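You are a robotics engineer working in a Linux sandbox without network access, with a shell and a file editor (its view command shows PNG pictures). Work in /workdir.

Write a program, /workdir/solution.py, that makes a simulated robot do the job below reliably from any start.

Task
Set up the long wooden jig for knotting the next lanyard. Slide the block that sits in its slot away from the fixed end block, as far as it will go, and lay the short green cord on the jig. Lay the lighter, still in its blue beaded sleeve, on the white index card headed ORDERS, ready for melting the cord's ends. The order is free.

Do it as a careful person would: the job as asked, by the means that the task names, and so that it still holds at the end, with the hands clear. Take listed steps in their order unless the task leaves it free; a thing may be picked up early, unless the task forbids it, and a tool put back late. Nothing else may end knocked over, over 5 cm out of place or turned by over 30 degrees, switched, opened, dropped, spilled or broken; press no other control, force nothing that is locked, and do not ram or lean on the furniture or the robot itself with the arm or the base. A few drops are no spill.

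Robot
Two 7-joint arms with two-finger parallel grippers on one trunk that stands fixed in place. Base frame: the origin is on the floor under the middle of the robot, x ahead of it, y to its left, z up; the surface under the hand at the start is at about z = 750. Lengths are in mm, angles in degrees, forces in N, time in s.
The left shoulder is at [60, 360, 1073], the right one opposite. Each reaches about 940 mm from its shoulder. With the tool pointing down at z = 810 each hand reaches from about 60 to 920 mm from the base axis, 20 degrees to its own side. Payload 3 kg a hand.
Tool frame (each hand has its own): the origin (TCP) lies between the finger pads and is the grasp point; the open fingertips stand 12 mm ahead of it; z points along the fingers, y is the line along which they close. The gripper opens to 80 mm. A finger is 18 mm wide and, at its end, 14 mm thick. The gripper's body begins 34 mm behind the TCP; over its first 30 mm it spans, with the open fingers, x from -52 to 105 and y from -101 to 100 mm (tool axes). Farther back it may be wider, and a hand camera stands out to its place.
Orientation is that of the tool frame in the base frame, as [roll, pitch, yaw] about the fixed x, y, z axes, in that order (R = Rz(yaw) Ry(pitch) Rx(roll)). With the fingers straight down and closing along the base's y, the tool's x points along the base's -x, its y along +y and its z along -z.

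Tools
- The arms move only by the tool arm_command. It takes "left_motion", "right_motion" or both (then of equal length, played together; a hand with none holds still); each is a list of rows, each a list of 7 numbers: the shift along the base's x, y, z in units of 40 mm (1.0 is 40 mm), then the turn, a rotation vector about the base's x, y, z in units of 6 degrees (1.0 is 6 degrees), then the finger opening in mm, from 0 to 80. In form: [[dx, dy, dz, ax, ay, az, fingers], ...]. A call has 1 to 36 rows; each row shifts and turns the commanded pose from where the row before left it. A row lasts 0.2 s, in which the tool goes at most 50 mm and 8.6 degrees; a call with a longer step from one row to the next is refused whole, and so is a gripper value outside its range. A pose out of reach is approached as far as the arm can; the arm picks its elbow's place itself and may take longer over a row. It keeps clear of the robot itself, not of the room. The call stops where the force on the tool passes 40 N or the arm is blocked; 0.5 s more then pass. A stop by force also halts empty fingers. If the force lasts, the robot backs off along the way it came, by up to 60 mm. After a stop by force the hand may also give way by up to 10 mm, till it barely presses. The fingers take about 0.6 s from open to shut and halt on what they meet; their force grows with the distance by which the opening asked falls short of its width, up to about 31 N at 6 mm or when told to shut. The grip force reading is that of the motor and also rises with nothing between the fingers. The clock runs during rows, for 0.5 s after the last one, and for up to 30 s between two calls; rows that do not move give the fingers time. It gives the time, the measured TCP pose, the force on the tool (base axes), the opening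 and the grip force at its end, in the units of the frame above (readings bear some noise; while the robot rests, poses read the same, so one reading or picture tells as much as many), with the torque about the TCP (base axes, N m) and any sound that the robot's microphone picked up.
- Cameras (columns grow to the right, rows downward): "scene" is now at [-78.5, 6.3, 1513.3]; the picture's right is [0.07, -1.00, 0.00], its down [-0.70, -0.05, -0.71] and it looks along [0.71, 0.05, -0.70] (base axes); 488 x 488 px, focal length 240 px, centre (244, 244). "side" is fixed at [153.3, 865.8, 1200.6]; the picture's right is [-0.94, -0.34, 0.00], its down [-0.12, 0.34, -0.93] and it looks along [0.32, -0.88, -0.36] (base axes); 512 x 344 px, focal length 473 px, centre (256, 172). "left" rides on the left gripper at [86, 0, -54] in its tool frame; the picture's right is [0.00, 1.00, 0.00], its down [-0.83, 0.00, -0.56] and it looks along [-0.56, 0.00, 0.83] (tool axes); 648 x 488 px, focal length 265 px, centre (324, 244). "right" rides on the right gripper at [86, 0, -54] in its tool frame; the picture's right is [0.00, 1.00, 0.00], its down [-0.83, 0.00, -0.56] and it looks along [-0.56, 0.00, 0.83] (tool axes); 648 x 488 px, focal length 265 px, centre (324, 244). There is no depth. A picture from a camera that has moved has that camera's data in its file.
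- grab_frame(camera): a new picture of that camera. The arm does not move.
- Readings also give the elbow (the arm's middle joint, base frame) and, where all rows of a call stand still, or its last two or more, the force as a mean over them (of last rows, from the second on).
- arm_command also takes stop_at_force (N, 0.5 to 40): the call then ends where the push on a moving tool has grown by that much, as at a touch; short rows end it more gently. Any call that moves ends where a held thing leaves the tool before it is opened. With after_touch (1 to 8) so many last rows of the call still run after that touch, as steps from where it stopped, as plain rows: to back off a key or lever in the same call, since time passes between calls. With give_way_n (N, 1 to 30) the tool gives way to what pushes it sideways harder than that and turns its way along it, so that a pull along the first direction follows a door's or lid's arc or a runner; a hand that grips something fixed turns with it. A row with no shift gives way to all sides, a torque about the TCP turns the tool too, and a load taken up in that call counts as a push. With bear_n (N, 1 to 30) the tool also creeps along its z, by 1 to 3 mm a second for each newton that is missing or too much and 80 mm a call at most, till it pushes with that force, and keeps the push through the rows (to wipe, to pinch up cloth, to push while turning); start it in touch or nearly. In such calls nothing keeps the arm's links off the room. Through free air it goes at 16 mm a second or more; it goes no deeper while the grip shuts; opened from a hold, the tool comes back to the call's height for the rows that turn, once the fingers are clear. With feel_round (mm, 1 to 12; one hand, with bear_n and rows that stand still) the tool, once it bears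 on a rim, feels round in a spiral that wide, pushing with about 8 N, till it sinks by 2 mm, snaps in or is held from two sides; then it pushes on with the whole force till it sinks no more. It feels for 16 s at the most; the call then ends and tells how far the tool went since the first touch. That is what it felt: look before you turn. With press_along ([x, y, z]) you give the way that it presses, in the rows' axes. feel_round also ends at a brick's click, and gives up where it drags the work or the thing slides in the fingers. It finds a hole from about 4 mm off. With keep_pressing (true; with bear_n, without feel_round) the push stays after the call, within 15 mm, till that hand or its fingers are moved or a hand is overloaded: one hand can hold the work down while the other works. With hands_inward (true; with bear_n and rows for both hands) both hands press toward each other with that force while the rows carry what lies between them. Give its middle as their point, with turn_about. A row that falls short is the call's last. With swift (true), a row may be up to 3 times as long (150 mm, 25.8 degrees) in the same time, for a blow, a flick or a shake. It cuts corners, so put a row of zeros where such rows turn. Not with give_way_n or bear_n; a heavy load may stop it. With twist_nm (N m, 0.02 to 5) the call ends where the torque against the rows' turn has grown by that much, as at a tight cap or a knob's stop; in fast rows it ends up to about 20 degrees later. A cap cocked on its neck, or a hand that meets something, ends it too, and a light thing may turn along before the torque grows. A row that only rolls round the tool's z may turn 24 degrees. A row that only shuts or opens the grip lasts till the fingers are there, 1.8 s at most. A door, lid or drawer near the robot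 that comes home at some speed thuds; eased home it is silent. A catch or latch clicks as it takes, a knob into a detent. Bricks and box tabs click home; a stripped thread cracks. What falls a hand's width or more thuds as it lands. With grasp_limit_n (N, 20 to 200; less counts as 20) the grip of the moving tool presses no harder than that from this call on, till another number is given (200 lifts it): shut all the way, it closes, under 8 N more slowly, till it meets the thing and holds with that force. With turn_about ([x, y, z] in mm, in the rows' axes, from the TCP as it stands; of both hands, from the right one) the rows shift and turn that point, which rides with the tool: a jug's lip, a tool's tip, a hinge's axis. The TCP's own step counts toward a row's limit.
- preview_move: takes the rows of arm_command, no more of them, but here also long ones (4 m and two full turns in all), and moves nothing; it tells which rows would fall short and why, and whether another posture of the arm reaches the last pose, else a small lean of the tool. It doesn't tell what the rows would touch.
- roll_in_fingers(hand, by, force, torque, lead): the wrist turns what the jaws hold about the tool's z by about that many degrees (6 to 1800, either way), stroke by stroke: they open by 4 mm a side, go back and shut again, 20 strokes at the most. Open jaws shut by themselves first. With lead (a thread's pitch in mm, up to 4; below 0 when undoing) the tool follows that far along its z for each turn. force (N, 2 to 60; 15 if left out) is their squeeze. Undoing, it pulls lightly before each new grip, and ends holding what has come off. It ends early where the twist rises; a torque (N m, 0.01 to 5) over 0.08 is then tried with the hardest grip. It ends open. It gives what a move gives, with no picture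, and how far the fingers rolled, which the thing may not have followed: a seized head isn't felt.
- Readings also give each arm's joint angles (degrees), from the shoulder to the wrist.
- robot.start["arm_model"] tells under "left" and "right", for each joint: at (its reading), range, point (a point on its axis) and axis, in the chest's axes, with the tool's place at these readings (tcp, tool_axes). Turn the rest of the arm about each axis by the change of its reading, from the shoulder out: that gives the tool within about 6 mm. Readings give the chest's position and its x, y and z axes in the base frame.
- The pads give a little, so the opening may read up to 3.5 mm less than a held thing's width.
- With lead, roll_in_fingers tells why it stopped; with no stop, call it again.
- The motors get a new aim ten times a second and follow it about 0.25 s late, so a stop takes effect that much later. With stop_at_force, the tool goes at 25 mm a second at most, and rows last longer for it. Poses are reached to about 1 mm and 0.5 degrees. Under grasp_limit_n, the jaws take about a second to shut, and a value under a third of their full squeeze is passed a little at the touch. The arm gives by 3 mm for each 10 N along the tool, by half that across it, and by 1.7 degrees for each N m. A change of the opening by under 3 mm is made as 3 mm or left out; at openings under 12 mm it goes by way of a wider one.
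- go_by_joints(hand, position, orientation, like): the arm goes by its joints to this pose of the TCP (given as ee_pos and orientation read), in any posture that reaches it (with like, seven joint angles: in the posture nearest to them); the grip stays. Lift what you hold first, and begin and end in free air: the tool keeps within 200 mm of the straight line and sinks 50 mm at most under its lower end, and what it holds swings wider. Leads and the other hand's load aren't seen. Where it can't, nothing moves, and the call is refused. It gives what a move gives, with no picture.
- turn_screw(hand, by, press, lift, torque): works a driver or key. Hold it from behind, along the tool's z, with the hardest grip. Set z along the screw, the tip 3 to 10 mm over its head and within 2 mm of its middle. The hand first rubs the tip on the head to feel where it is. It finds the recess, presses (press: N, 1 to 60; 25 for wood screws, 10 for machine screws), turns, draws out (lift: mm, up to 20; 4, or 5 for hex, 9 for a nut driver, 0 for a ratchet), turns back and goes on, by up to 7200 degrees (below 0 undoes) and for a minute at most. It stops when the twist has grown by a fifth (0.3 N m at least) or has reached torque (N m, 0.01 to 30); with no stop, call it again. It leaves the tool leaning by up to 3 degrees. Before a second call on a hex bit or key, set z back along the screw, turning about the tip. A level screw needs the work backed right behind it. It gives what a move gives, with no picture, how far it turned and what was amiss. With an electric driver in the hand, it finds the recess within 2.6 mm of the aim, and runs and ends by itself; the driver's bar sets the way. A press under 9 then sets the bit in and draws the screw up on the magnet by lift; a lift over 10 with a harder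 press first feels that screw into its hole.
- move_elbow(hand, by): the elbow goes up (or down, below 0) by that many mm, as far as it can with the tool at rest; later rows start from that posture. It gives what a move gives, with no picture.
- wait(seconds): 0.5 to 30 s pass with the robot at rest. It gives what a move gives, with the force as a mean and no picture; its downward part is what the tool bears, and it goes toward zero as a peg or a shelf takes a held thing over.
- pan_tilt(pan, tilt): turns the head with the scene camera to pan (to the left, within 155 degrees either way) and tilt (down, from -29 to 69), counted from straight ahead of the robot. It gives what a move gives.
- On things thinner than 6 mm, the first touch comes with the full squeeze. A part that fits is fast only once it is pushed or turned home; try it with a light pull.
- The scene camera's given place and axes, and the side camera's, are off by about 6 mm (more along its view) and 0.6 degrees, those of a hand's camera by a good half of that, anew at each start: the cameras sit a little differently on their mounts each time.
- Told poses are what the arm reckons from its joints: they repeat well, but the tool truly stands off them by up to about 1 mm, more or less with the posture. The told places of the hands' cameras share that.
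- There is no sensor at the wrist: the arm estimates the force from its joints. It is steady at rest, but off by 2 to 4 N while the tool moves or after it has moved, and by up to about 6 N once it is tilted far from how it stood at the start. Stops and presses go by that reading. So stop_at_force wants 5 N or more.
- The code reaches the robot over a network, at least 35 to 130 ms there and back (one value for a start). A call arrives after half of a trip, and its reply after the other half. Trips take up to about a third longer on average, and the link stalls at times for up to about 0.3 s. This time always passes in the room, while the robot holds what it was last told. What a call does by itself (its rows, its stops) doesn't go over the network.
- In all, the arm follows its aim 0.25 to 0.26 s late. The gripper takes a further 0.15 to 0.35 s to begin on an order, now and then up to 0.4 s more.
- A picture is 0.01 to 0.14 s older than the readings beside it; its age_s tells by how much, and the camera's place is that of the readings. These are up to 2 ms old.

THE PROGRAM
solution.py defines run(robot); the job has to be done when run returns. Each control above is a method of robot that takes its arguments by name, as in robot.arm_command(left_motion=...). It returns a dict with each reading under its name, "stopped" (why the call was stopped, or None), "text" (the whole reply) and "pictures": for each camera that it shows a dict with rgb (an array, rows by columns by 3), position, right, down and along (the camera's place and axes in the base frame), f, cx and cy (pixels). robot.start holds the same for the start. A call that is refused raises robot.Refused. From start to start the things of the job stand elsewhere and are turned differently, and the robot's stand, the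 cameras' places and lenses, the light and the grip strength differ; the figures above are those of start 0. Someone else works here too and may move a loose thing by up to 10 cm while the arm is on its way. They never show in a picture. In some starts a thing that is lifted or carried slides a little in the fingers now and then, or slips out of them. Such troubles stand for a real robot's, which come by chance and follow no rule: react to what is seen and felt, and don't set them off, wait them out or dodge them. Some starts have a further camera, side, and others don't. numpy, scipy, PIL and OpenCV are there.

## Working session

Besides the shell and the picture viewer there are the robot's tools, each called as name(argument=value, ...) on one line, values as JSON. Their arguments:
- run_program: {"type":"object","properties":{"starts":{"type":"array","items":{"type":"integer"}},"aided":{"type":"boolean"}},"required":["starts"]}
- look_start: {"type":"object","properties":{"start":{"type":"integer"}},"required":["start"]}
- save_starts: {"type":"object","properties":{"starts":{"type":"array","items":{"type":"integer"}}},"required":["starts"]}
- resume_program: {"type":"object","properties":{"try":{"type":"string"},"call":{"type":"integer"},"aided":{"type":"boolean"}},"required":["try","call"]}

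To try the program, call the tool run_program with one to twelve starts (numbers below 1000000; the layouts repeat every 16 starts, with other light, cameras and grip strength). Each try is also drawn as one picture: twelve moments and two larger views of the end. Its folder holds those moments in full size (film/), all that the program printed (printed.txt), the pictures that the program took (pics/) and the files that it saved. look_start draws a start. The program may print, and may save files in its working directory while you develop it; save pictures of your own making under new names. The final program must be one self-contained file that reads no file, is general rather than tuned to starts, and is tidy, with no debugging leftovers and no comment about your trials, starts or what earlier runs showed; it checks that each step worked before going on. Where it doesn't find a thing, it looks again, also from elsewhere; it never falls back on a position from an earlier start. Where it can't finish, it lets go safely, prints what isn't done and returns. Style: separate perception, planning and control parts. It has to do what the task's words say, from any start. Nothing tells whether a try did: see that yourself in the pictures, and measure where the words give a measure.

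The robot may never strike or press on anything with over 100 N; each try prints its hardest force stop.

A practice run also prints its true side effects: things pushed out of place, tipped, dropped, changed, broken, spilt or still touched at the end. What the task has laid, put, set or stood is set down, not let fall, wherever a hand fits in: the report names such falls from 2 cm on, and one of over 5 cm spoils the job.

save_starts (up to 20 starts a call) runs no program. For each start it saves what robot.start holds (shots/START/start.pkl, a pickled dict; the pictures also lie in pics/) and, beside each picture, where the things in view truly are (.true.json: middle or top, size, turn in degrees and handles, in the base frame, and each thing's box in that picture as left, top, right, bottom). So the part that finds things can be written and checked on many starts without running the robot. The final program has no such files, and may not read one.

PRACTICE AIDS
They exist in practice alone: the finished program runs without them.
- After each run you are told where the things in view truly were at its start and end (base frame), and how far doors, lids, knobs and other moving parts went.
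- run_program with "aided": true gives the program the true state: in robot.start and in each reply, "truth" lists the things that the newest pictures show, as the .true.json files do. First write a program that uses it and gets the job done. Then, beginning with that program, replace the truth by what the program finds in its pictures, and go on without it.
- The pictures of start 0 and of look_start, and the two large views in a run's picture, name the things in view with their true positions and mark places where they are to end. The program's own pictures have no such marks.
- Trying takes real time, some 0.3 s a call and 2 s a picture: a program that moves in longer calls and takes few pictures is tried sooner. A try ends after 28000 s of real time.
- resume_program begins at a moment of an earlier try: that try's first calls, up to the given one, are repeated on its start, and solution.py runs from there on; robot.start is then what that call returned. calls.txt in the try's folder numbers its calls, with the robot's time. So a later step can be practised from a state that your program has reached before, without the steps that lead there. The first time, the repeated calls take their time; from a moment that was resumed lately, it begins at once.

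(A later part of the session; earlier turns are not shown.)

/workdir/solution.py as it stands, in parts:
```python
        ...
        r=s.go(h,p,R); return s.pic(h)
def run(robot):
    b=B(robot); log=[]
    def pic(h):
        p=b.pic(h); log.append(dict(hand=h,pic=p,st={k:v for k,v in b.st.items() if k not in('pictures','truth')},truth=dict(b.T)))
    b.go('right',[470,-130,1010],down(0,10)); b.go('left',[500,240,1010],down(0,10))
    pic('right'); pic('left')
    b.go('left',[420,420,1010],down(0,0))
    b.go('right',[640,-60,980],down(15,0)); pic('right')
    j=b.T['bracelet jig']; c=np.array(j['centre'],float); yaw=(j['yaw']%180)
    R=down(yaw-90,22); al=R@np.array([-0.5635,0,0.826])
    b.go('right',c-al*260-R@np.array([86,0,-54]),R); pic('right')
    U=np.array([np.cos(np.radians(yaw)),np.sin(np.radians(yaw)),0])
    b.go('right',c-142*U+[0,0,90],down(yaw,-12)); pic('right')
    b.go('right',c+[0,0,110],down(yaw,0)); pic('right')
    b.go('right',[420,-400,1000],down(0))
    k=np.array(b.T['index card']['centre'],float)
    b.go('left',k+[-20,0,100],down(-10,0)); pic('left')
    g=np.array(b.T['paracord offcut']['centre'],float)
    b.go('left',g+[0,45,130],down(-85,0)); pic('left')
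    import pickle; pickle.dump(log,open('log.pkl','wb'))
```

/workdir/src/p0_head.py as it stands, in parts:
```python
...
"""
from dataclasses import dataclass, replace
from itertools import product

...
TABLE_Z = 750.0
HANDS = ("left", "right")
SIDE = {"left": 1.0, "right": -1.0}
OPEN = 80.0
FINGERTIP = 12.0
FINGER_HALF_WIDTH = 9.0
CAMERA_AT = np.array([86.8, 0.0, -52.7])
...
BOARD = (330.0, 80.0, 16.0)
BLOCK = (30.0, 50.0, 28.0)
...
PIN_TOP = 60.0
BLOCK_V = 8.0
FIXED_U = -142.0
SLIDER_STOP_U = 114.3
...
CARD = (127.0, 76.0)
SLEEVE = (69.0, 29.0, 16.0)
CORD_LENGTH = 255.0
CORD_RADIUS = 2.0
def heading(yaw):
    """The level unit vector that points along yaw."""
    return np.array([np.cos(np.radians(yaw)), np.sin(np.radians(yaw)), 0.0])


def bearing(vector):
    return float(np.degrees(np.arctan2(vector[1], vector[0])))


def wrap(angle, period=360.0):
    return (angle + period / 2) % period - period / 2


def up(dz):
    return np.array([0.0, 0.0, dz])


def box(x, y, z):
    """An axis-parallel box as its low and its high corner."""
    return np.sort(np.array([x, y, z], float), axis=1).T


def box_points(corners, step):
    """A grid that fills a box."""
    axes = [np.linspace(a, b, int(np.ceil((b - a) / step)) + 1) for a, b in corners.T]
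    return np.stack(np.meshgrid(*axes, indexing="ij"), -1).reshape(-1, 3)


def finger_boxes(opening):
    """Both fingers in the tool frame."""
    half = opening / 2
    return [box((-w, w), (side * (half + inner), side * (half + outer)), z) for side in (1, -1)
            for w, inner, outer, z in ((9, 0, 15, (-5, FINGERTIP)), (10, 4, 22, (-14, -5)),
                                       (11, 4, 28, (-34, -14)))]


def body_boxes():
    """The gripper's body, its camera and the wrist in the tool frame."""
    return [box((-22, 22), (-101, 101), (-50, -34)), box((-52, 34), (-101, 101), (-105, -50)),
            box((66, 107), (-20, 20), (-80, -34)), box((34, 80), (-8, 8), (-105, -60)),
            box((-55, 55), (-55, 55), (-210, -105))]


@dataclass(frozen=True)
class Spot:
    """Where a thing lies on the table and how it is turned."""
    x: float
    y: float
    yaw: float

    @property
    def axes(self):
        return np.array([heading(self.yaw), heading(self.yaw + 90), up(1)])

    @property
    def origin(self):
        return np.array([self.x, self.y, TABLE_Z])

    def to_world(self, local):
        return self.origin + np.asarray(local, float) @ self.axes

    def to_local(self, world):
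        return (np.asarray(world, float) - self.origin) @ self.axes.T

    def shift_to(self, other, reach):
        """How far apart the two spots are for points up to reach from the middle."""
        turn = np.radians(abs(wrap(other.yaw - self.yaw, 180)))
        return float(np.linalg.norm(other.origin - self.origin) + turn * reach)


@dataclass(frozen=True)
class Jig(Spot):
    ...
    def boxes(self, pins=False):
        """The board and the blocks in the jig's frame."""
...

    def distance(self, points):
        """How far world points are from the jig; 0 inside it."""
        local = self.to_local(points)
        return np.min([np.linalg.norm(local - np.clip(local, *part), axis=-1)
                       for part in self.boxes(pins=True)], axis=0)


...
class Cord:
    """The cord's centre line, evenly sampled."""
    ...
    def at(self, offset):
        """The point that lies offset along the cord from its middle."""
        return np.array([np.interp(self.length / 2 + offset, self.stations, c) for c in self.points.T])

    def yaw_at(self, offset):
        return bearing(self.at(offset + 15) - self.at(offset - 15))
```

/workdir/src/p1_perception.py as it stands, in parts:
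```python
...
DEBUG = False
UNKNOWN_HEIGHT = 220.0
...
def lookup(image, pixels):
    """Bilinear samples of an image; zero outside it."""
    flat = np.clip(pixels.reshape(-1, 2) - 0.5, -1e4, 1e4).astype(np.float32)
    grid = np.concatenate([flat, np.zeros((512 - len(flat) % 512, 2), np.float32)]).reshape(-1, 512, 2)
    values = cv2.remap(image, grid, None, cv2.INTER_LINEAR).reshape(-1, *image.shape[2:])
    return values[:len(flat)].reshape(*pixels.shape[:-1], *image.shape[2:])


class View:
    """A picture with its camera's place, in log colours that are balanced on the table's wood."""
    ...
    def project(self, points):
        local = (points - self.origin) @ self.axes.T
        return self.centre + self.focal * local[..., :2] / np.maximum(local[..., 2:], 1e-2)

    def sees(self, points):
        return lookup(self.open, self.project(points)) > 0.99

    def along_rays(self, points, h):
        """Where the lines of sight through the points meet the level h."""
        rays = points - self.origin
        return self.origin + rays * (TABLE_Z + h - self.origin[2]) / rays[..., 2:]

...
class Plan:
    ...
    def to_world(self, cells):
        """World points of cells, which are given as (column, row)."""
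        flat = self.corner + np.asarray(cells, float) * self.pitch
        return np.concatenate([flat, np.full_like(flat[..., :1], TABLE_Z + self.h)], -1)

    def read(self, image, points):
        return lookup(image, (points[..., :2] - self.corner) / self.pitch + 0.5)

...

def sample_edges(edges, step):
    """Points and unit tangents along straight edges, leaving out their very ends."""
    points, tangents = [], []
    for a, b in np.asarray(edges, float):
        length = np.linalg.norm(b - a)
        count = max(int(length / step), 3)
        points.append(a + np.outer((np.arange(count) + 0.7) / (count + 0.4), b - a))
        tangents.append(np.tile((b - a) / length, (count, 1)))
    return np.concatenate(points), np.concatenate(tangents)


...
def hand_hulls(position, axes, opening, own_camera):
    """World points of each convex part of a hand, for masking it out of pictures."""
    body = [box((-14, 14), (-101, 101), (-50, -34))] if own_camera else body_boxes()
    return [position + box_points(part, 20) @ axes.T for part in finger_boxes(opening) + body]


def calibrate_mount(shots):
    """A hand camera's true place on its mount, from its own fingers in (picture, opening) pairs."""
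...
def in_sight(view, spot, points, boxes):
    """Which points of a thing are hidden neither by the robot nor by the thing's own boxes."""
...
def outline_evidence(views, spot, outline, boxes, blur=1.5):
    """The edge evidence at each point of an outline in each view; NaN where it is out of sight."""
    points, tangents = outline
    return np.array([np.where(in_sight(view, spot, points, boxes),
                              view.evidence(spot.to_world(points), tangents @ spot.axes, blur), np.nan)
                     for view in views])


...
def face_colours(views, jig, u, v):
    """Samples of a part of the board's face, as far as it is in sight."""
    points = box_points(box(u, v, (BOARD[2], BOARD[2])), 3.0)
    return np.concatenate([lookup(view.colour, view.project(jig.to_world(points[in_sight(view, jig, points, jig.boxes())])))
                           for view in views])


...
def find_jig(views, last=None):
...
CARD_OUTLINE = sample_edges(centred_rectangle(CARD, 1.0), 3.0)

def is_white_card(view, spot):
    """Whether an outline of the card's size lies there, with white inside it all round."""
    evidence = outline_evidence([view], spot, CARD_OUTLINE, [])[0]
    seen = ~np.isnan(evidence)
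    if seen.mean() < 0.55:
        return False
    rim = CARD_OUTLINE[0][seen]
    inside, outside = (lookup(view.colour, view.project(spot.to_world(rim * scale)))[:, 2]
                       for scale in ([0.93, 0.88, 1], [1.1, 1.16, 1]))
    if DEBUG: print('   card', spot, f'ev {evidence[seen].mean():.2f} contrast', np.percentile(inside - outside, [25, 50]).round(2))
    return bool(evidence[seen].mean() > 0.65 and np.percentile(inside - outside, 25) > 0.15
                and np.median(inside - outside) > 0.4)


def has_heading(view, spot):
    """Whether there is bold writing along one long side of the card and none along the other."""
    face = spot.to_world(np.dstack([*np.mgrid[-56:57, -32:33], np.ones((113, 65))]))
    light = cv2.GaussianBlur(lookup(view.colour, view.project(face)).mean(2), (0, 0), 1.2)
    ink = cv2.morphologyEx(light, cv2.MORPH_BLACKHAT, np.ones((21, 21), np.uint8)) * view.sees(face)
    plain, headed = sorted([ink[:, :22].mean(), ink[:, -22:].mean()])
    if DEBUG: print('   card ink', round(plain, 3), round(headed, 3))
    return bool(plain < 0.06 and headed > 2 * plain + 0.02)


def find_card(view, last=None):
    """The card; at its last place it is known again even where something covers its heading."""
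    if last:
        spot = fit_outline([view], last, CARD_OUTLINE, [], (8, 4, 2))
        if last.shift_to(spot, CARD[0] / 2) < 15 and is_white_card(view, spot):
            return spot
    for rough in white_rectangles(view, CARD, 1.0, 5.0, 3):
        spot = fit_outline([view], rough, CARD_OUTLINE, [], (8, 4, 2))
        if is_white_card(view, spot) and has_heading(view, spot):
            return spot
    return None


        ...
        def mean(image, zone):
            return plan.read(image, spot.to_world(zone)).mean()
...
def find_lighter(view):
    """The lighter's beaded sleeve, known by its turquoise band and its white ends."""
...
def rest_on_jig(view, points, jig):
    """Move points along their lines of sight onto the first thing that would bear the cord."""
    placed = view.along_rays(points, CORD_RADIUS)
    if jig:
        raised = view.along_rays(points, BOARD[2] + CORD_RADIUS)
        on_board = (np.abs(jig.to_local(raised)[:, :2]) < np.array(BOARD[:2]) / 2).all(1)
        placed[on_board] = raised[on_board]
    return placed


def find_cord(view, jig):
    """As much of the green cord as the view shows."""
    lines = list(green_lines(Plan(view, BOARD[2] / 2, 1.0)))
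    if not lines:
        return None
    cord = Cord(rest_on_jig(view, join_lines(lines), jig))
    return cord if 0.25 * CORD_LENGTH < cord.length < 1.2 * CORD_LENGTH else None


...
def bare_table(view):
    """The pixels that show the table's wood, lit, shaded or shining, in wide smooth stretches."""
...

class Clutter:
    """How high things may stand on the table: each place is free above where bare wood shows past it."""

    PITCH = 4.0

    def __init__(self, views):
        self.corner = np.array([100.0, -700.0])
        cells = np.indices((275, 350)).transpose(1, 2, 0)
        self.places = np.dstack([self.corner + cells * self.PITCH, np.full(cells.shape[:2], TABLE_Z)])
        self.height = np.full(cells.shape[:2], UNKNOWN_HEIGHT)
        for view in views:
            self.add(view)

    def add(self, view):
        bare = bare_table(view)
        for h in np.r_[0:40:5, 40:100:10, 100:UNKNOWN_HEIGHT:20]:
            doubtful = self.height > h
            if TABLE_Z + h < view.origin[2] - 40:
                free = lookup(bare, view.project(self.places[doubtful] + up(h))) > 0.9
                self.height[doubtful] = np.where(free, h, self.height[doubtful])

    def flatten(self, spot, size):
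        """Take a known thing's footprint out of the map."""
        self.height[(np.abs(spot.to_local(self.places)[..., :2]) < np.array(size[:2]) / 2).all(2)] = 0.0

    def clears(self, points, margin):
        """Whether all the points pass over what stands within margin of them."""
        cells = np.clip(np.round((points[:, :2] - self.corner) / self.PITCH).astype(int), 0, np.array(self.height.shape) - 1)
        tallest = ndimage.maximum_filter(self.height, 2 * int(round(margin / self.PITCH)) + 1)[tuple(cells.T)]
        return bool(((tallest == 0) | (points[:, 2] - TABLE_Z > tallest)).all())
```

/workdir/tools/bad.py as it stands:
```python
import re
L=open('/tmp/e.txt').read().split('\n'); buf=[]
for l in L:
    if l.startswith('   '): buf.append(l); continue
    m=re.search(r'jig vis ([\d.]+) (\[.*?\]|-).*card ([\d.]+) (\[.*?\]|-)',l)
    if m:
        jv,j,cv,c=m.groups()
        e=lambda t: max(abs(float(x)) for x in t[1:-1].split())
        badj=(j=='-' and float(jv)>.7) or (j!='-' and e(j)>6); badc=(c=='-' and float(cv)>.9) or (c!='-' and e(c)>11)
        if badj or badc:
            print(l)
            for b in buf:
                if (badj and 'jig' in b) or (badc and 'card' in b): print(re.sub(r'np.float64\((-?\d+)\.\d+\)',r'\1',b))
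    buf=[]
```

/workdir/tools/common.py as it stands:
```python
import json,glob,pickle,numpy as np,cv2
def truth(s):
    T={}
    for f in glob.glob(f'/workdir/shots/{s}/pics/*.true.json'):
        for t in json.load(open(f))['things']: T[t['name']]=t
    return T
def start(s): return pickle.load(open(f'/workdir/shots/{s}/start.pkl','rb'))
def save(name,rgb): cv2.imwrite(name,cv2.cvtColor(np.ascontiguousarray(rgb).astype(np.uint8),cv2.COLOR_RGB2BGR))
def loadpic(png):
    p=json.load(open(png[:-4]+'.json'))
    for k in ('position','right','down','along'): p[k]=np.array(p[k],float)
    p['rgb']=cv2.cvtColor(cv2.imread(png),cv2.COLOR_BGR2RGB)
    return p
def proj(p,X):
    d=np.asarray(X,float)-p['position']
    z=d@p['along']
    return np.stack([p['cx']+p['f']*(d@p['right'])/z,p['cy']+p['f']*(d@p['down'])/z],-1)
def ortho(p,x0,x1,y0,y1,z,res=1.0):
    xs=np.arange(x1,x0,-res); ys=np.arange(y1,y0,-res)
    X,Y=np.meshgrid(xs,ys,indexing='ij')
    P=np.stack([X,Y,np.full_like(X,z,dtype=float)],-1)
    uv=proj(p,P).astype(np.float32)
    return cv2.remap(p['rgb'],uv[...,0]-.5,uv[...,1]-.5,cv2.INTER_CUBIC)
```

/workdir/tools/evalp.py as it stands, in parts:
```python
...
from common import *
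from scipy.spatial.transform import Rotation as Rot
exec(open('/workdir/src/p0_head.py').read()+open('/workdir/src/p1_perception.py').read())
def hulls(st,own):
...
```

```bash
cd /workdir; python3 - <<'E'
p='src/p1_perception.py'; s=open(p).read()
i=s.index('def is_white_card'); j=s.index('def find_card')
s=s[:i]+'''def has_card_outline(view, spot):
    """Whether an outline of the card's size lies there, paler inside than outside."""
    evidence = outline_evidence([view], spot, CARD_OUTLINE, [])[0]
    seen = ~np.isnan(evidence)
    if seen.mean() < 0.5 or evidence[seen].mean() < 0.65:
        return False
    inside, outside = (view.colours(spot.to_world(CARD_OUTLINE[0][seen] * scale))[:, 2]
                       for scale in ([0.93, 0.88, 1], [1.1, 1.16, 1]))
    return bool(np.median(inside - outside) > 0.2)


def is_headed_paper(view, spot):
    """Whether the face is white, with bold writing along one long side and none along the other."""
    face = spot.to_world(np.dstack([*np.mgrid[-56:57, -32:33], np.ones((113, 65))]))
    colours, seen = view.colours(face), view.sees(face)
    light = cv2.GaussianBlur(colours.mean(2), (0, 0), 1.2)
    ink = cv2.morphologyEx(light, cv2.MORPH_BLACKHAT, np.ones((21, 21), np.uint8)) * seen
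    plain, headed = sorted([ink[:, :22].mean(), ink[:, -22:].mean()])
    red, _, blue = np.median(colours[seen], axis=0)
    if DEBUG: print('   card ink', round(plain, 3), round(headed, 3), red.round(2), blue.round(2))
    return bool(blue > 0.2 and red - blue < 0.25 and plain < 0.045 and headed > 2.5 * plain + 0.02)


'''+s[j:]
s=s.replace('is_white_card(','has_card_outline(').replace('has_heading(','is_headed_paper(')
s=s.replace('''    def along_rays(self''','''    def colours(self, points):
        return lookup(self.colour, self.project(points))

    def along_rays(self''')
s=s.replace('''    return np.concatenate([lookup(view.colour, view.project(jig.to_world(points[in_sight(view, jig, points, jig.boxes())])))
''','''    return np.concatenate([view.colours(jig.to_world(points[in_sight(view, jig, points, jig.boxes())]))
''')
i=s.index('class Clutter')
s=s[:i]+'''class Clutter:
    """How high things may stand on the table: a place is free from the level at which bare wood shows past it."""

    CORNER = np.array([100.0, -700.0])
    SHAPE = (275, 350)
    PITCH = 4.0

    def __init__(self, views, known):
        """known: (points, radius) pairs for things that are accounted for in other ways."""
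        cells = np.indices(self.SHAPE).transpose(1, 2, 0)
        places = np.dstack([self.CORNER + cells * self.PITCH, np.full(self.SHAPE, TABLE_Z)])
        self.height = np.full(self.SHAPE, UNKNOWN_HEIGHT, np.float32)
        for view in views:
            bare = bare_table(view)
            for h in np.r_[0:40:5, 40:100:10, 100:min(UNKNOWN_HEIGHT, view.origin[2] - TABLE_Z - 40):20]:
                doubtful = self.height > h
                free = lookup(bare, view.project(places[doubtful] + up(h))) > 0.9
                self.height[doubtful] = np.where(free, h, self.height[doubtful])
        for points, radius in known:
            for row, column in self._cells(points):
                cv2.circle(self.height, (int(column), int(row)), int(radius / self.PITCH), 0.0, -1)
        self._tallest = {}

    def _cells(self, points):
        cells = np.round((points[:, :2] - self.CORNER) / self.PITCH).astype(int)
        return np.clip(cells, 0, np.array(self.SHAPE) - 1)

    def clears(self, points, margin):
        """Whether all the points pass over whatever stands within margin of them."""
        if margin not in self._tallest:
            self._tallest[margin] = ndimage.maximum_filter(self.height, 2 * int(margin / self.PITCH) + 1)
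        tallest = self._tallest[margin][tuple(self._cells(points).T)]
        return bool(((tallest == 0) | (points[:, 2] - TABLE_Z > tallest)).all())
'''
open(p,'w').write(s)

p='src/p0_head.py'; s=open(p).read()
i=s.index('    def distance(self, points):'); j=s.index('@dataclass(frozen=True)\nclass Cord')
s=s[:i]+'''    @cached_property
    def tops(self):
        """World points that cover the jig's upper faces."""
        faces = [np.array([[*low[:2], high[2]], high]) for low, high in self.boxes(pins=True)]
        return self.to_world(np.concatenate([box_points(face, 6.0) for face in faces]))


'''+s[j:]
s=s.replace('''    def shift_to(self''','''    def footprint(self, size):
        """World points that cover a rectangle of that size round the spot."""
        return self.to_world(box_points(box((-size[0] / 2, size[0] / 2), (-size[1] / 2, size[1] / 2), (0, 0)), 6.0))

    def overhang(self, size, points):
        """How far each world point lies outside a rectangle of that size round the spot."""
        return (np.abs(self.to_local(points)[:, :2]) - np.array(size[:2]) / 2).max(1)

    def shift_to(self''')
s=s.replace("from itertools import product","from functools import cached_property, lru_cache\nfrom itertools import islice, product")
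s=s.replace("from scipy.spatial.transform","from scipy.spatial import Delaunay\nfrom scipy.spatial.transform")
s+='''

@dataclass(frozen=True)
class Pose:
    """A pose of a hand with level jaws. Its camera looks along yaw; a lean above 0 raises the camera."""
    position: np.ndarray
    yaw: float
    lean: float = 0.0

    @cached_property
    def axes(self):
        return Rotation.from_euler("yz", [self.lean, self.yaw], degrees=True).as_matrix() * [-1, 1, -1]

    @property
    def h(self):
        return float(self.position[2] - TABLE_Z)

    def at_height(self, h):
        return self.shifted(up(h - self.h))

    def shifted(self, vector):
        return replace(self, position=self.position + vector)

    def towards(self, other, part):
        return Pose(self.position + part * (other.position - self.position),
                    self.yaw + part * (other.yaw - self.yaw), self.lean + part * (other.lean - self.lean))
'''
open(p,'w').write(s)
p='src/p1_perception.py'; s=open(p).read()
s=s.replace("on_board = (np.abs(jig.to_local(raised)[:, :2]) < np.array(BOARD[:2]) / 2).all(1)","on_board = jig.overhang(BOARD, raised) < 1")
open(p,'w').write(s)
E
cat > src/p2_planning.py <<'E'
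# ======================================================================================
# Planning
# ======================================================================================

CRUISE_H = 235.0
HOVER_H = 95.0
CORD_CARRY_H = 130.0
CORD_OPENING = 30.0
SLEEVE_OPENING = 52.0
BLOCK_GRIP_H = 36.0
PARKED = {hand: Pose(np.array([420.0, 420.0 * SIDE[hand], TABLE_Z + CRUISE_H]), 0.0) for hand in HANDS}
VANTAGES = [((x, y), yaw) for yaw in (0, 50, -50) for x in (480, 760) for y in (-130, 260)] + [
    ((420, -420), 0), ((420, 520), 0), ((760, -420), 0), ((760, 520), 0)]


# ---- Reach and clearance -------------------------------------------------------------

def wrist_from_shoulder(hand, pose):
    return pose.position - 207 * pose.axes[:, 2] - np.array([60.0, 360.0 * SIDE[hand], 1073.0])


def wrist_turn(hand, pose):
    """The last joint's angle from the middle of its range."""
    return wrap(pose.yaw - bearing(wrist_from_shoulder(hand, pose)) + 45 * SIDE[hand])


def wound(hand, pose):
    """The same pose with its yaw counted the way the wrist has to wind to get there."""
    return replace(pose, yaw=bearing(wrist_from_shoulder(hand, pose)) - 45 * SIDE[hand] + wrist_turn(hand, pose))


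def strain(hand, *poses):
    """0 where all the poses are in easy reach, rising near its limits, infinite beyond them."""
    slack = np.inf
    for pose in poses:
        x, y, z = wrist_from_shoulder(hand, pose)
        span = np.hypot(np.hypot(x, y) - 88, z)
        slack = min(slack, 716 - span, span - 210, 2 * (160 - abs(wrist_turn(hand, pose))))
    return np.inf if slack < 0 else max(50 - slack, 0.0)


def by_cost(options):
    """The plans of (cost, plan) pairs that are possible at all, cheapest first."""
    return [plan for cost, plan in sorted(options, key=lambda option: option[0]) if np.isfinite(cost)]


def touch_height(lean):
    """How high the TCP stands over a surface that the fingertips touch."""
    return FINGERTIP * np.cos(np.radians(lean)) + 0.8 * FINGER_HALF_WIDTH * abs(np.sin(np.radians(lean)))


def gap_to_jig(pose, opening, jig):
    if jig is None:
        return np.inf
    local = (jig.tops - pose.position) @ pose.axes
    local = local[np.linalg.norm(local, axis=1) < 170]
    return min(np.linalg.norm(local - np.clip(local, *part), axis=1).min(initial=np.inf)
               for part in finger_boxes(opening) + body_boxes())


@lru_cache(maxsize=None)
def hand_points(opening):
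    fingers = np.concatenate([box_points(part, 7.0) for part in finger_boxes(opening)])
    return fingers, np.concatenate([box_points(part, 14.0) for part in body_boxes()])


def is_clear(pose, opening, jig, clutter, margin):
    """Whether the body keeps margin from everything; the fingers keep half of it."""
    fingers, body = (pose.position + points @ pose.axes.T for points in hand_points(opening))
    return (body[:, 2].min() > TABLE_Z + 8 and clutter.clears(fingers, margin / 2)
            and clutter.clears(body - up(margin / 3), margin) and gap_to_jig(pose, opening, jig) > margin / 2)


# ---- Looking -------------------------------------------------------------------------

def look_pose(target, yaw, lean):
    """The pose at cruising height from which a place on the table shows a little above the picture's middle."""
    pose = Pose(np.array([target[0], target[1], TABLE_Z + CRUISE_H]), yaw, lean)
    camera = pose.axes @ CAMERA_AT
    ahead = (CRUISE_H + camera[2]) * np.tan(np.radians(26 - lean))
    return pose.shifted(-camera * [1, 1, 0] - ahead * heading(yaw))


def plan_looks(target, yaws, now):
    """(hand, pose) pairs for looking at a place, steep and handy ones first. now: the hands' poses."""
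    options = []
    for hand, yaw, lean in product(HANDS, yaws, (22, 10, 0)):
        pose = wound(hand, look_pose(target, yaw, lean))
        way = np.linalg.norm(pose.position - now[hand].position) / 20 + abs(pose.yaw - now[hand].yaw) / 10
        options.append((strain(hand, pose) + 2 * (22 - lean) + way, (hand, pose)))
    return by_cost(options)


# ---- The slider ----------------------------------------------------------------------

@dataclass(frozen=True)
class SlidePlan:
    """One hand holds the fixed block while the other pulls the slider; their cameras point apart."""
    puller: str
    lean: float

    def grips(self, jig):
        holder, = set(HANDS) - {self.puller}
        return {holder: Pose(jig.to_world([FIXED_U, BLOCK_V, BLOCK_GRIP_H]), jig.yaw, self.lean),
                self.puller: Pose(jig.to_world([jig.slider_u, BLOCK_V, BLOCK_GRIP_H]), jig.yaw + 180, self.lean)}

    def paths(self, jig):
        """For each hand: where it waits aloft, where it hovers, where it grips and where it ends."""
        ends = self.grips(replace(jig, slider_u=SLIDER_STOP_U + 5))
        return {hand: [grip.shifted(-70 * heading(grip.yaw)).at_height(CRUISE_H), grip.at_height(HOVER_H), grip, ends[hand]]
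                for hand, grip in self.grips(jig).items()}


def plan_slide(jig):
    options = []
    for puller, lean in product(HANDS, (-12, -6, 0)):
        plan = SlidePlan(puller, lean)
        crossed = max(-SIDE[puller] * heading(jig.yaw)[1], 0)
        cost = sum(strain(hand, *path) for hand, path in plan.paths(jig).items())
        options.append((cost + 3 * (lean + 12) + 400 * crossed, plan))
    return by_cost(options)


# ---- Carrying ------------------------------------------------------------------------

@dataclass(frozen=True)
class Carry:
    """A hand takes a thing at grasp, carries it through the poses of route and lets go at release."""
    hand: str
    grasp: Pose
    route: tuple
    release: Pose
    offset: float = 0.0  # where the thing is held, from its middle along the hand's yaw
    final: bool = True  # whether the thing is then where the task wants it

    @property
    def path(self):
        return [self.grasp.at_height(CRUISE_H), self.grasp, *self.route, self.release]


# ---- The cord ------------------------------------------------------------------------

def cord_lay(jig, flipped, offset, lean):
    """The poses that stand the hanging cord's ends beside the blocks and tip its arch onto the board."""
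    u = 8.0 + (-offset if flipped else offset)
    yaw = jig.yaw - 2.4 + (180 if flipped else 0)
    last = BOARD[2] + touch_height(lean) + 3
    return [Pose(jig.to_world([u, v, h]), yaw, lean)
            for v, h in ((-25, CORD_CARRY_H), (-25, 66), (-21, 51), (-14, 39), (-6, last))]


def plan_lay(hand, grasp, offset, jig):
    """Ways to lay a cord that is held like this, as (cost, carry) pairs."""
    for flipped in (False, True):
        *route, release = cord_lay(jig, flipped, offset, grasp.lean)
        turn = abs(wound(hand, release).yaw - wound(hand, grasp).yaw)
        cost = strain(hand, grasp, route[0], release) + turn / 10 + 15 * flipped
        if np.isfinite(cost) and gap_to_jig(release, CORD_OPENING, replace(jig)) > 2.5:
            yield cost, Carry(hand, grasp, (grasp.at_height(CORD_CARRY_H), *route), release, offset)


def cord_grasps(cord, offsets):
    """(cost, grasp, offset along the hand's yaw) for pinching the cord at these places."""
    for offset, flipped, lean, skew in product(offsets, (False, True), (0, 10, -8), (0, 12, -12, 24, -24)):
        position = cord.at(offset) + up(touch_height(lean) + 1 - CORD_RADIUS)
        grasp = Pose(position, cord.yaw_at(offset) + 180 * flipped + skew, lean)
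        yield 2 * abs(offset) + 3 * abs(lean) + 2 * abs(skew), grasp, -offset if flipped else offset


def plan_cord(cord, jig, clutter):
    """Ways to lay the cord on the jig, best first; after them, ways to move it into the open."""
    for margin in (14, 6):
        grasps = [option for option in cord_grasps(cord, (0, 10, -10, 20, -20))
                  if is_clear(option[1], CORD_OPENING, jig, clutter, margin)]
        best = sorted(grasps, key=lambda option: option[0])[:24]
        yield from by_cost((cost + more, carry) for cost, grasp, offset in best for hand in HANDS
                           for more, carry in plan_lay(hand, grasp, offset, jig))[:3]
    yield from plan_cord_shift(cord, jig, clutter)


def plan_cord_shift(cord, jig, clutter):
    """Ways to lift the cord wherever the fingers fit and to put it down on open table."""
    grasps = sorted(cord_grasps(cord, range(-100, 101, 20)), key=lambda option: option[0])
    grasps = (option for option in grasps if is_clear(option[1], CORD_OPENING, jig, clutter, 6))
    shifts = [r * heading(a) for r in range(40, 201, 40) for a in range(0, 360, 30)]
    for _, grasp, offset in islice(grasps, 12):
        for shift, hand in product(shifts, HANDS):
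            release = grasp.shifted(shift).at_height(touch_height(grasp.lean) + 1)
            middle = Spot(*(release.position - offset * heading(release.yaw))[:2], release.yaw)
            bed = middle.footprint((CORD_LENGTH, 40))
            if (np.isfinite(strain(hand, grasp, release)) and middle.x > jig.x and clutter.clears(bed, 4)
                    and jig.overhang(BOARD, bed).min() > 25 and is_clear(release, CORD_OPENING, jig, clutter, 14)):
                route = (grasp.at_height(CORD_CARRY_H), release.at_height(CORD_CARRY_H))
                yield Carry(hand, grasp, route, release, offset, final=False)
                break


# ---- The lighter ---------------------------------------------------------------------

def sleeve_pose(spot, flipped, lean):
    return Pose(spot.origin + up(touch_height(lean) + 2), spot.yaw + 180 * flipped, lean)


def sleeve_grasps(lighter):
    """(cost, hand, grasp) for every grasp across the sleeve that is in reach."""
    for hand, flipped, lean in product(HANDS, (False, True), (0, -10, 10, 18, 25, 32, 40)):
        grasp = sleeve_pose(lighter, flipped, lean)
        cost = strain(hand, grasp, grasp.at_height(CRUISE_H)) + abs(lean)
        if np.isfinite(cost):
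            yield cost, hand, grasp


def card_releases(hand, grasp, card):
    """(cost, release) for the ways in which the lighter lies wholly on the card."""
    for flipped, skew in product((False, True), (0, 15, -15, 28, -28)):
        release = sleeve_pose(replace(card, yaw=card.yaw + skew), flipped, grasp.lean)
        turn = abs(wound(hand, release).yaw - wound(hand, grasp).yaw)
        yield strain(hand, release) + abs(skew) + turn / 10, release


def low_route(hand, grasp, release, jig, clutter, margin):
    """The lowest way from grasp to release that keeps the hand and the lighter off everything."""
    grasp, release = wound(hand, grasp), wound(hand, release)
    for h in (30, 45, 70, 120, 210):
        first, last = grasp.shifted(up(h)), release.shifted(up(h))
        for detour in ((), (first.shifted(-120 * heading(bearing(first.position))),)):
            route = (first, *detour, last)
            poses = [a.towards(b, part) for a, b in zip(route, route[1:]) for part in np.linspace(0, 1, 16)]
            loads = [Spot(*pose.position[:2], pose.yaw).footprint((96, 30)) + up(h - 8) for pose in poses]
            if (np.isfinite(strain(hand, *poses)) and clutter.clears(np.concatenate(loads), margin / 2)
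                    and all(is_clear(pose, SLEEVE[1], jig, clutter, margin) for pose in poses)):
                return route
    return None


def relay_spots(lighter, card, jig, clutter):
    """Bare places among the lighter, the card and the jig; such places are surely on the table."""
    corners = [lighter.footprint(SLEEVE), card.footprint(CARD)] + ([jig.origin[None]] if jig else [])
    region = Delaunay(np.concatenate(corners)[:, :2])
    for x, y in product(np.arange(300, 900, 20.0), np.arange(-400, 500, 20.0)):
        bed = Spot(x, y, 0.0).footprint((100, 100))
        if (region.find_simplex([x, y]) >= 0 and clutter.clears(bed, 0) and card.overhang(CARD, bed).min() > 0
                and (jig is None or jig.overhang(BOARD, bed).min() > 0)):
            yield Spot(x, y, 0.0)


def relay_releases(hand, grasp, spots, card):
    """(cost, release) for leaving the lighter where the other hand takes it up with ease."""
    other, = set(HANDS) - {hand}
    for spot, turn in product(spots, (0, 45, -45, 90, -90)):
        release = sleeve_pose(replace(spot, yaw=grasp.yaw + turn), False, grasp.lean)
        onward = min(strain(other, sleeve_pose(replace(spot, yaw=release.yaw), flipped, 0)) for flipped in (False, True))
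        way = np.linalg.norm(spot.origin - grasp.position) + 0.5 * np.linalg.norm(spot.origin - card.origin)
        yield strain(hand, release) + 2 * onward + abs(turn) / 3 + way / 20, release


def plan_lighter(lighter, card, jig, clutter):
    """Ways to carry the lighter, best first: onto the card, or else to where the other hand reaches it."""
    spots = list(relay_spots(lighter, card, jig, clutter))
    for margin in (20, 12, 6):
        grasps = [option for option in sorted(sleeve_grasps(lighter), key=lambda option: option[0])
                  if is_clear(option[2], SLEEVE_OPENING, jig, clutter, margin)]
        direct = [(cost + more, (hand, grasp, release, True)) for cost, hand, grasp in grasps
                  for more, release in card_releases(hand, grasp, card)]
        relayed = [(cost + more + 80, (hand, grasp, release, False)) for cost, hand, grasp in grasps[:3]
                   for more, release in relay_releases(hand, grasp, spots, card)]
        clear = (way for way in by_cost(direct + relayed) if is_clear(way[2], SLEEVE_OPENING, jig, clutter, margin))
        ways = [(way, low_route(*way[:3], jig, clutter, margin)) for way in islice(clear, 6)]
        for (hand, grasp, release, final), route in sorted((w for w in ways if w[1]), key=lambda w: round(w[1][0].h / 70)):
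            yield Carry(hand, grasp, route, release, final=final)


# ---- What counts as done -------------------------------------------------------------

def slider_is_out(jig):
    return jig.slider_u > SLIDER_STOP_U - 4.5


def cord_is_on_jig(cord, jig):
    if cord is None or cord.length < 0.85 * CORD_LENGTH:
        return False
    return bool(jig.overhang(BOARD, cord.points).max() < 1)


def lighter_is_on_card(lighter, card):
    return lighter is not None and bool(card.overhang(CARD, lighter.footprint(SLEEVE)).max() < 1)
E
cat > src/p3_control.py <<'E'
# ======================================================================================
# Control
# ======================================================================================

TOUCH_FORCE = 6.0
ATTEMPTS = 6


class Setback(Exception):
    """A step did not go as planned; the hands withdraw and it is begun anew."""


class Arms:
    """Moves both hands and takes their cameras' pictures."""

    def __init__(self, robot):
        self.robot = robot
        self.state = robot.start
        self.opening = {hand: OPEN for hand in HANDS}
        self.shots = {hand: [] for hand in HANDS}
        self.mount = {hand: np.zeros(6) for hand in HANDS}
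        for hand in HANDS:
            self._calibrate(hand, robot.start["pictures"][hand])

    def _frame(self, hand):
        axes = Rotation.from_euler("xyz", self.state[f"{hand}_orientation"], degrees=True).as_matrix()
        return np.array(self.state[f"{hand}_ee_pos"], float), axes

    def pose(self, hand):
        position, axes = self._frame(hand)
        yaw = bearing(axes[:, 1]) - 90
        return wound(hand, Pose(position, yaw, np.degrees(np.arctan2(-axes[:, 2] @ heading(yaw), -axes[2, 2]))))

    def poses(self):
        return {hand: self.pose(hand) for hand in HANDS}

    def width(self, hand):
        return self.state[f"{hand}_grip_width"]

    # ---- Pictures

    def _calibrate(self, hand, picture):
        if len(self.shots[hand]) < 3 and self.width(hand) > OPEN - 2:
            self.shots[hand].append((picture, self.width(hand)))
            self.mount[hand] = calibrate_mount(self.shots[hand])

    def look(self, hand, load=None):
        """A new view from a hand's camera. load: points of a held thing that block its sight."""
        picture = self.robot.grab_frame(camera=hand)["pictures"][hand]
        self._calibrate(hand, picture)
        hidden = [hull for each in HANDS for hull in hand_hulls(*self._frame(each), self.width(each), each == hand)]
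        if DEBUG_LOG is not None: DEBUG_LOG.append(dict(hand=hand, pic=picture, mount=self.mount[hand], hidden=hidden + ([] if load is None else [load]), t=self.state["time_s"]))
        return View(picture, self.mount[hand], hidden if load is None else [*hidden, load])

    # ---- Rows

    def _rows(self, hand, poses):
        position, axes = self._frame(hand)
        rows = []
        for pose in poses:
            turn = Rotation.from_matrix(pose.axes @ axes.T).as_rotvec(degrees=True)
            rows.append([*((pose.position - position) / 40).tolist(), *(turn / 6).tolist(), self.opening[hand]])
            position, axes = pose.position, pose.axes
        return rows

    def _play(self, rows, **options):
        """Run each hand's rows; gives the reason why they were stopped, if they were."""
        count = len(next(iter(rows.values())))
        for first in range(0, count, 36):
            motions = {f"{hand}_motion": part[first:first + 36] for hand, part in rows.items()}
            self.state = self.robot.arm_command(**motions, **options)
            if DEBUG_LOG is not None: trace(self.state, rows, options)
            if self.state["stopped"]:
                break
        return self.state["stopped"]

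    def reaches(self, hand, path):
        """Whether the robot's own preview has the hand follow these poses."""
        poses = [self.pose(hand), *(wound(hand, pose) for pose in path)]
        steps = [a.towards(b, part) for a, b in zip(poses, poses[1:])
                 for part in np.linspace(0, 1, int(abs(b.yaw - a.yaw) / 60) + 2)[1:]]
        reply = self.robot.preview_move(**{f"{hand}_motion": self._rows(hand, steps)})
        if DEBUG_LOG is not None and "every row is in reach" not in reply["text"]: print("PREVIEW", hand, len(steps), reply["text"][:400])
        return "every row is in reach" in reply["text"]

    # ---- Moves

    def move(self, paths, pace=30.0, settle=1):
        """Glide through each hand's poses (as many for each) at about pace mm a row, and check the arrival."""
        paths = {hand: [self.pose(hand), *(wound(hand, pose) for pose in path)] for hand, path in paths.items()}
        steps = {hand: [] for hand in paths}
        for legs in zip(*(zip(path, path[1:]) for path in paths.values())):
            size = max(max(np.linalg.norm(b.position - a.position), 5.6 * np.hypot(b.yaw - a.yaw, b.lean - a.lean))
                       for a, b in legs)
            parts = np.linspace(0, 1, int(size / pace) + 2)[1:]
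            for hand, (a, b) in zip(paths, legs):
                steps[hand] += [a.towards(b, part * part * (3 - 2 * part)) for part in parts]
        stopped = self._play({hand: self._rows(hand, poses + poses[-1:] * settle) for hand, poses in steps.items()})
        if stopped:
            raise Setback(f"a move was stopped: {stopped}")
        for hand, path in paths.items():
            reached = self.pose(hand)
            if np.linalg.norm(reached.position - path[-1].position) > 6 or abs(wrap(reached.yaw - path[-1].yaw)) > 4:
                raise Setback(f"the {hand} hand fell short of its aim")

    def aloft(self, hand):
        pose = self.pose(hand)
        return pose.at_height(max(pose.h, CRUISE_H))

    def park(self, *hands):
        away = [hand for hand in hands if np.linalg.norm(self.pose(hand).position - PARKED[hand].position) > 30]
        if away:
            self.move({hand: [self.aloft(hand), PARKED[hand]] for hand in away})

    def travel(self, hand, pose):
        """Bring a hand over the top of everything to a pose, with the other hand out of its way."""
        self.park(*(set(HANDS) - {hand}))
        self.move({hand: [self.aloft(hand), pose.at_height(max(pose.h, CRUISE_H)), pose]})

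    def creep(self, shifts, step, force):
        """Shift hands slowly till the push on one has grown by force. Tells whether it did."""
        count = int(max(np.linalg.norm(shift) for shift in shifts.values()) / step) + 1
        rows = {hand: [[*(shift / count / 40).tolist(), 0.0, 0.0, 0.0, self.opening[hand]]] * count
                for hand, shift in shifts.items()}
        return bool(self._play(rows, stop_at_force=force))

    def lower(self, heights, step=5.0):
        """Lower hands to these heights. Tells whether something bore them up before, twice at one place."""
        borne_at = None
        for _ in range(5):
            if not self.creep({hand: up(h - self.pose(hand).h) for hand, h in heights.items()}, step, TOUCH_FORCE):
                return False
            level = sum(self.pose(hand).h for hand in heights)
            if borne_at is not None and borne_at - level < 2:
                break
            borne_at = level
        return True

    def touch_down(self, hand, h, lift):
        """Lower a hand till it touches what should bear it at about the height h, then lift it a little."""
        if not self.lower({hand: h + 10}):
            for _ in range(3):
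                if not self.creep({hand: up(h - 7 - self.pose(hand).h)}, 2.0, TOUCH_FORCE) or self.pose(hand).h < h + 2:
                    break
        self.nudge(hand, up(lift))
        return self.pose(hand).h - lift - h

    def nudge(self, hand, shift):
        self._play({hand: [[*(shift / 40).tolist(), 0.0, 0.0, 0.0, self.opening[hand]]]})

    def grip(self, opening, *hands):
        self.opening.update({hand: opening for hand in hands})
        self._play({hand: [[0.0] * 6 + [opening]] * 3 for hand in hands})

    def withdraw(self):
        """Let go, rise straight up and open wide."""
        for hand in HANDS:
            if self.opening[hand] == 0:
                self.grip(min(self.width(hand) + 20, OPEN), hand)
        for hand in HANDS:
            rise = CRUISE_H - self.pose(hand).h
            if rise > 5:
                count = int(rise / 25) + 1
                self._play({hand: [[0.0, 0.0, rise / count / 40, 0.0, 0.0, 0.0, self.opening[hand]]] * count})
        narrow = [hand for hand in HANDS if self.opening[hand] < OPEN]
        if narrow:
            self.grip(OPEN, *narrow)


class Job:
    """The three steps, each begun from a fresh look and judged by another."""

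    def __init__(self, robot):
        self.arms = Arms(robot)
        self.jig = self.cord = self.card = self.lighter = None
        self.views = []

    # ---- Finding things

    def survey(self):
        """A first look at the whole table with both hands."""
        self.arms.move({hand: [self.arms.aloft(hand), look_pose((520, y), 0, 12)]
                        for hand, y in (("left", 260), ("right", -130))})
        views = [self.arms.look(hand) for hand in HANDS]
        self.views = views
        self.jig = find_jig(views)
        self.card = find_card(views[0]) or find_card(views[1])
        self.lighter = find_lighter(views[1]) or find_lighter(views[0])
        cords = [find_cord(view, self.jig) for view in views]
        self.cord = max(filter(None, cords), key=lambda cord: cord.length, default=None)

    def look_at(self, target, yaws):
        for hand, pose in plan_looks(target, yaws, self.arms.poses())[:3]:
            try:
                self.arms.travel(hand, pose)
            except Setback:
                continue
            view = self.arms.look(hand)
            self.views = [*self.views[-3:], view]
            return view
        return None

    def locate(self, name, last, find, aim, is_good=lambda view, thing: True):
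        """Look where a thing was last seen, then from all round, till a good view of it is had.

        aim gives the place to look at for a thing and the hand's yaws that suit it.
        """
        vantages = [(target, [yaw]) for target, yaw in VANTAGES]
        queue = self.looks_round(*aim(last)) + vantages if last else vantages
        followed = 0
        while queue:
            view = self.look_at(*queue.pop(0))
            thing = view and find(view)
            if thing and is_good(view, thing):
                return thing
            if thing and followed < 4:
                queue.insert(0, self.looks_round(*aim(thing))[followed % 3])
                followed += 1
        raise Setback(f"the {name} was not found")

    @staticmethod
    def looks_round(target, yaws):
        return [(target, [yaw + turn for yaw in yaws]) for turn in (0, 35, -35)]

    def locate_jig(self):
        self.jig = self.locate("jig", self.jig, lambda view: find_jig([view], self.jig),
                               lambda jig: (jig.origin, [jig.yaw + 90, jig.yaw - 90]),
                               lambda view, jig: shows_well(view, jig.footprint(BOARD) + up(BOARD[2])))

    def locate_cord(self):
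        self.cord = self.locate("green cord", self.cord, lambda view: find_cord(view, self.jig),
                                lambda cord: (cord.at(0), [cord.yaw_at(0) + 90, cord.yaw_at(0) - 90]),
                                lambda view, cord: cord.length > 0.9 * CORD_LENGTH and shows_well(view, cord.points))

    def locate_card(self):
        self.card = self.locate("card", self.card, lambda view: find_card(view, self.card),
                                lambda card: (card.origin, [0]),
                                lambda view, card: shows_well(view, card.footprint(CARD)))

    def locate_lighter(self):
        self.lighter = self.locate("lighter", self.lighter, find_lighter, lambda lighter: (lighter.origin, [0, 15]),
                                   lambda view, lighter: shows_well(view, lighter.footprint(SLEEVE)))

    def clutter(self, *known):
        on_jig = [(self.jig.footprint(BOARD), 28)] if self.jig else []
        return Clutter(self.views, [*on_jig, *known])

    def first_in_reach(self, carries, name):
        for carry in islice(carries, 12):
            if self.arms.reaches(carry.hand, carry.path):
                return carry
        raise Setback(f"no way was found to carry the {name}")

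    # ---- Checks

    def slider_done(self):
        self.locate_jig()
        return slider_is_out(self.jig)

    def cord_done(self):
        """Judged in the view of the jig that the slider's check has just taken, or else in another."""
        cord = find_cord(self.views[-1], self.jig)
        if not cord_is_on_jig(cord, self.jig):
            self.cord = cord or self.cord
            self.locate_cord()
            self.jig = find_jig(self.views[-1:], self.jig) or self.jig
            cord = find_cord(self.views[-1], self.jig)
        self.cord = cord or self.cord
        return cord_is_on_jig(self.cord, self.jig)

    def lighter_done(self):
        self.locate_card()
        self.lighter = find_lighter(self.views[-1]) or self.lighter
        if not (self.lighter and lighter_is_on_card(find_lighter(self.views[-1]), self.card)):
            self.locate_lighter()
        return lighter_is_on_card(self.lighter, self.card)

    # ---- The slider

    def slide(self):
        arms, jig = self.arms, self.jig
        for plan in plan_slide(jig):
            paths = plan.paths(jig)
            if all(arms.reaches(hand, path) for hand, path in paths.items()):
                break
        else:
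            raise Setback("the jig's blocks are out of reach")
        arms.move({hand: [arms.aloft(hand), *path[:2]] for hand, path in paths.items()})
        self.jig = find_jig([arms.look(hand) for hand in HANDS], jig)
        if self.jig is None or jig.shift_to(self.jig, BOARD[0] / 2) > 10:
            self.jig = self.jig or jig
            raise Setback("the jig has been moved")
        jig = replace(self.jig, slider_u=jig.slider_u)
        grips = plan.grips(jig)
        arms.move({hand: [grip.at_height(PIN_TOP + 20)] for hand, grip in grips.items()})
        if arms.lower({hand: grip.h for hand, grip in grips.items()}):
            raise Setback("the fingers came down on something")
        arms.grip(0.0, *HANDS)
        if any(abs(arms.width(hand) - BLOCK[1] + 1) > 5 for hand in HANDS):
            raise Setback("the fingers missed a block")
        start = arms.pose(plan.puller).position
        for force in (15, 25, 35):
            left = SLIDER_STOP_U - jig.slider_u - (arms.pose(plan.puller).position - start) @ heading(jig.yaw)
            if force == 15 or left > 3:
                arms.creep({plan.puller: (left + 12) * heading(jig.yaw)}, 4.0, force)
        arms.grip(OPEN, *HANDS)
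        arms.move({hand: [arms.pose(hand).at_height(HOVER_H), arms.aloft(hand)] for hand in HANDS})

    # ---- Picking up and putting down

    def pick(self, hand, grasp, opening, lift, widths):
        """Close on a thing from just above it, with the fingertips lift above what bears it."""
        self.arms.opening[hand] = opening
        self.arms.move({hand: [grasp.at_height(PIN_TOP + 20)]})
        if self.arms.touch_down(hand, grasp.h - lift, lift) > 5:
            raise Setback("the fingers came down on something")
        self.arms.grip(0.0, hand)
        self.check_hold(hand, widths)

    def check_hold(self, hand, widths):
        if not widths[0] < self.arms.width(hand) < widths[1]:
            raise Setback(f"the {hand} hand does not hold what it should")

    def put_down(self, hand, pose, opening):
        self.arms.touch_down(hand, pose.h - 1, 0.5)
        self.arms.grip(opening, hand)

    def carry_back(self, carry, widths, opening):
        """After a setback, return what is still in the hand to where it was taken from."""
        arms, hand = self.arms, carry.hand
        if arms.opening[hand] == 0 and arms.width(hand) > widths[0]:
            h = max(arms.pose(hand).h, carry.route[0].h)
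            with suppress(Setback):
                arms.move({hand: [arms.pose(hand).at_height(h), carry.grasp.at_height(h)]}, pace=12)
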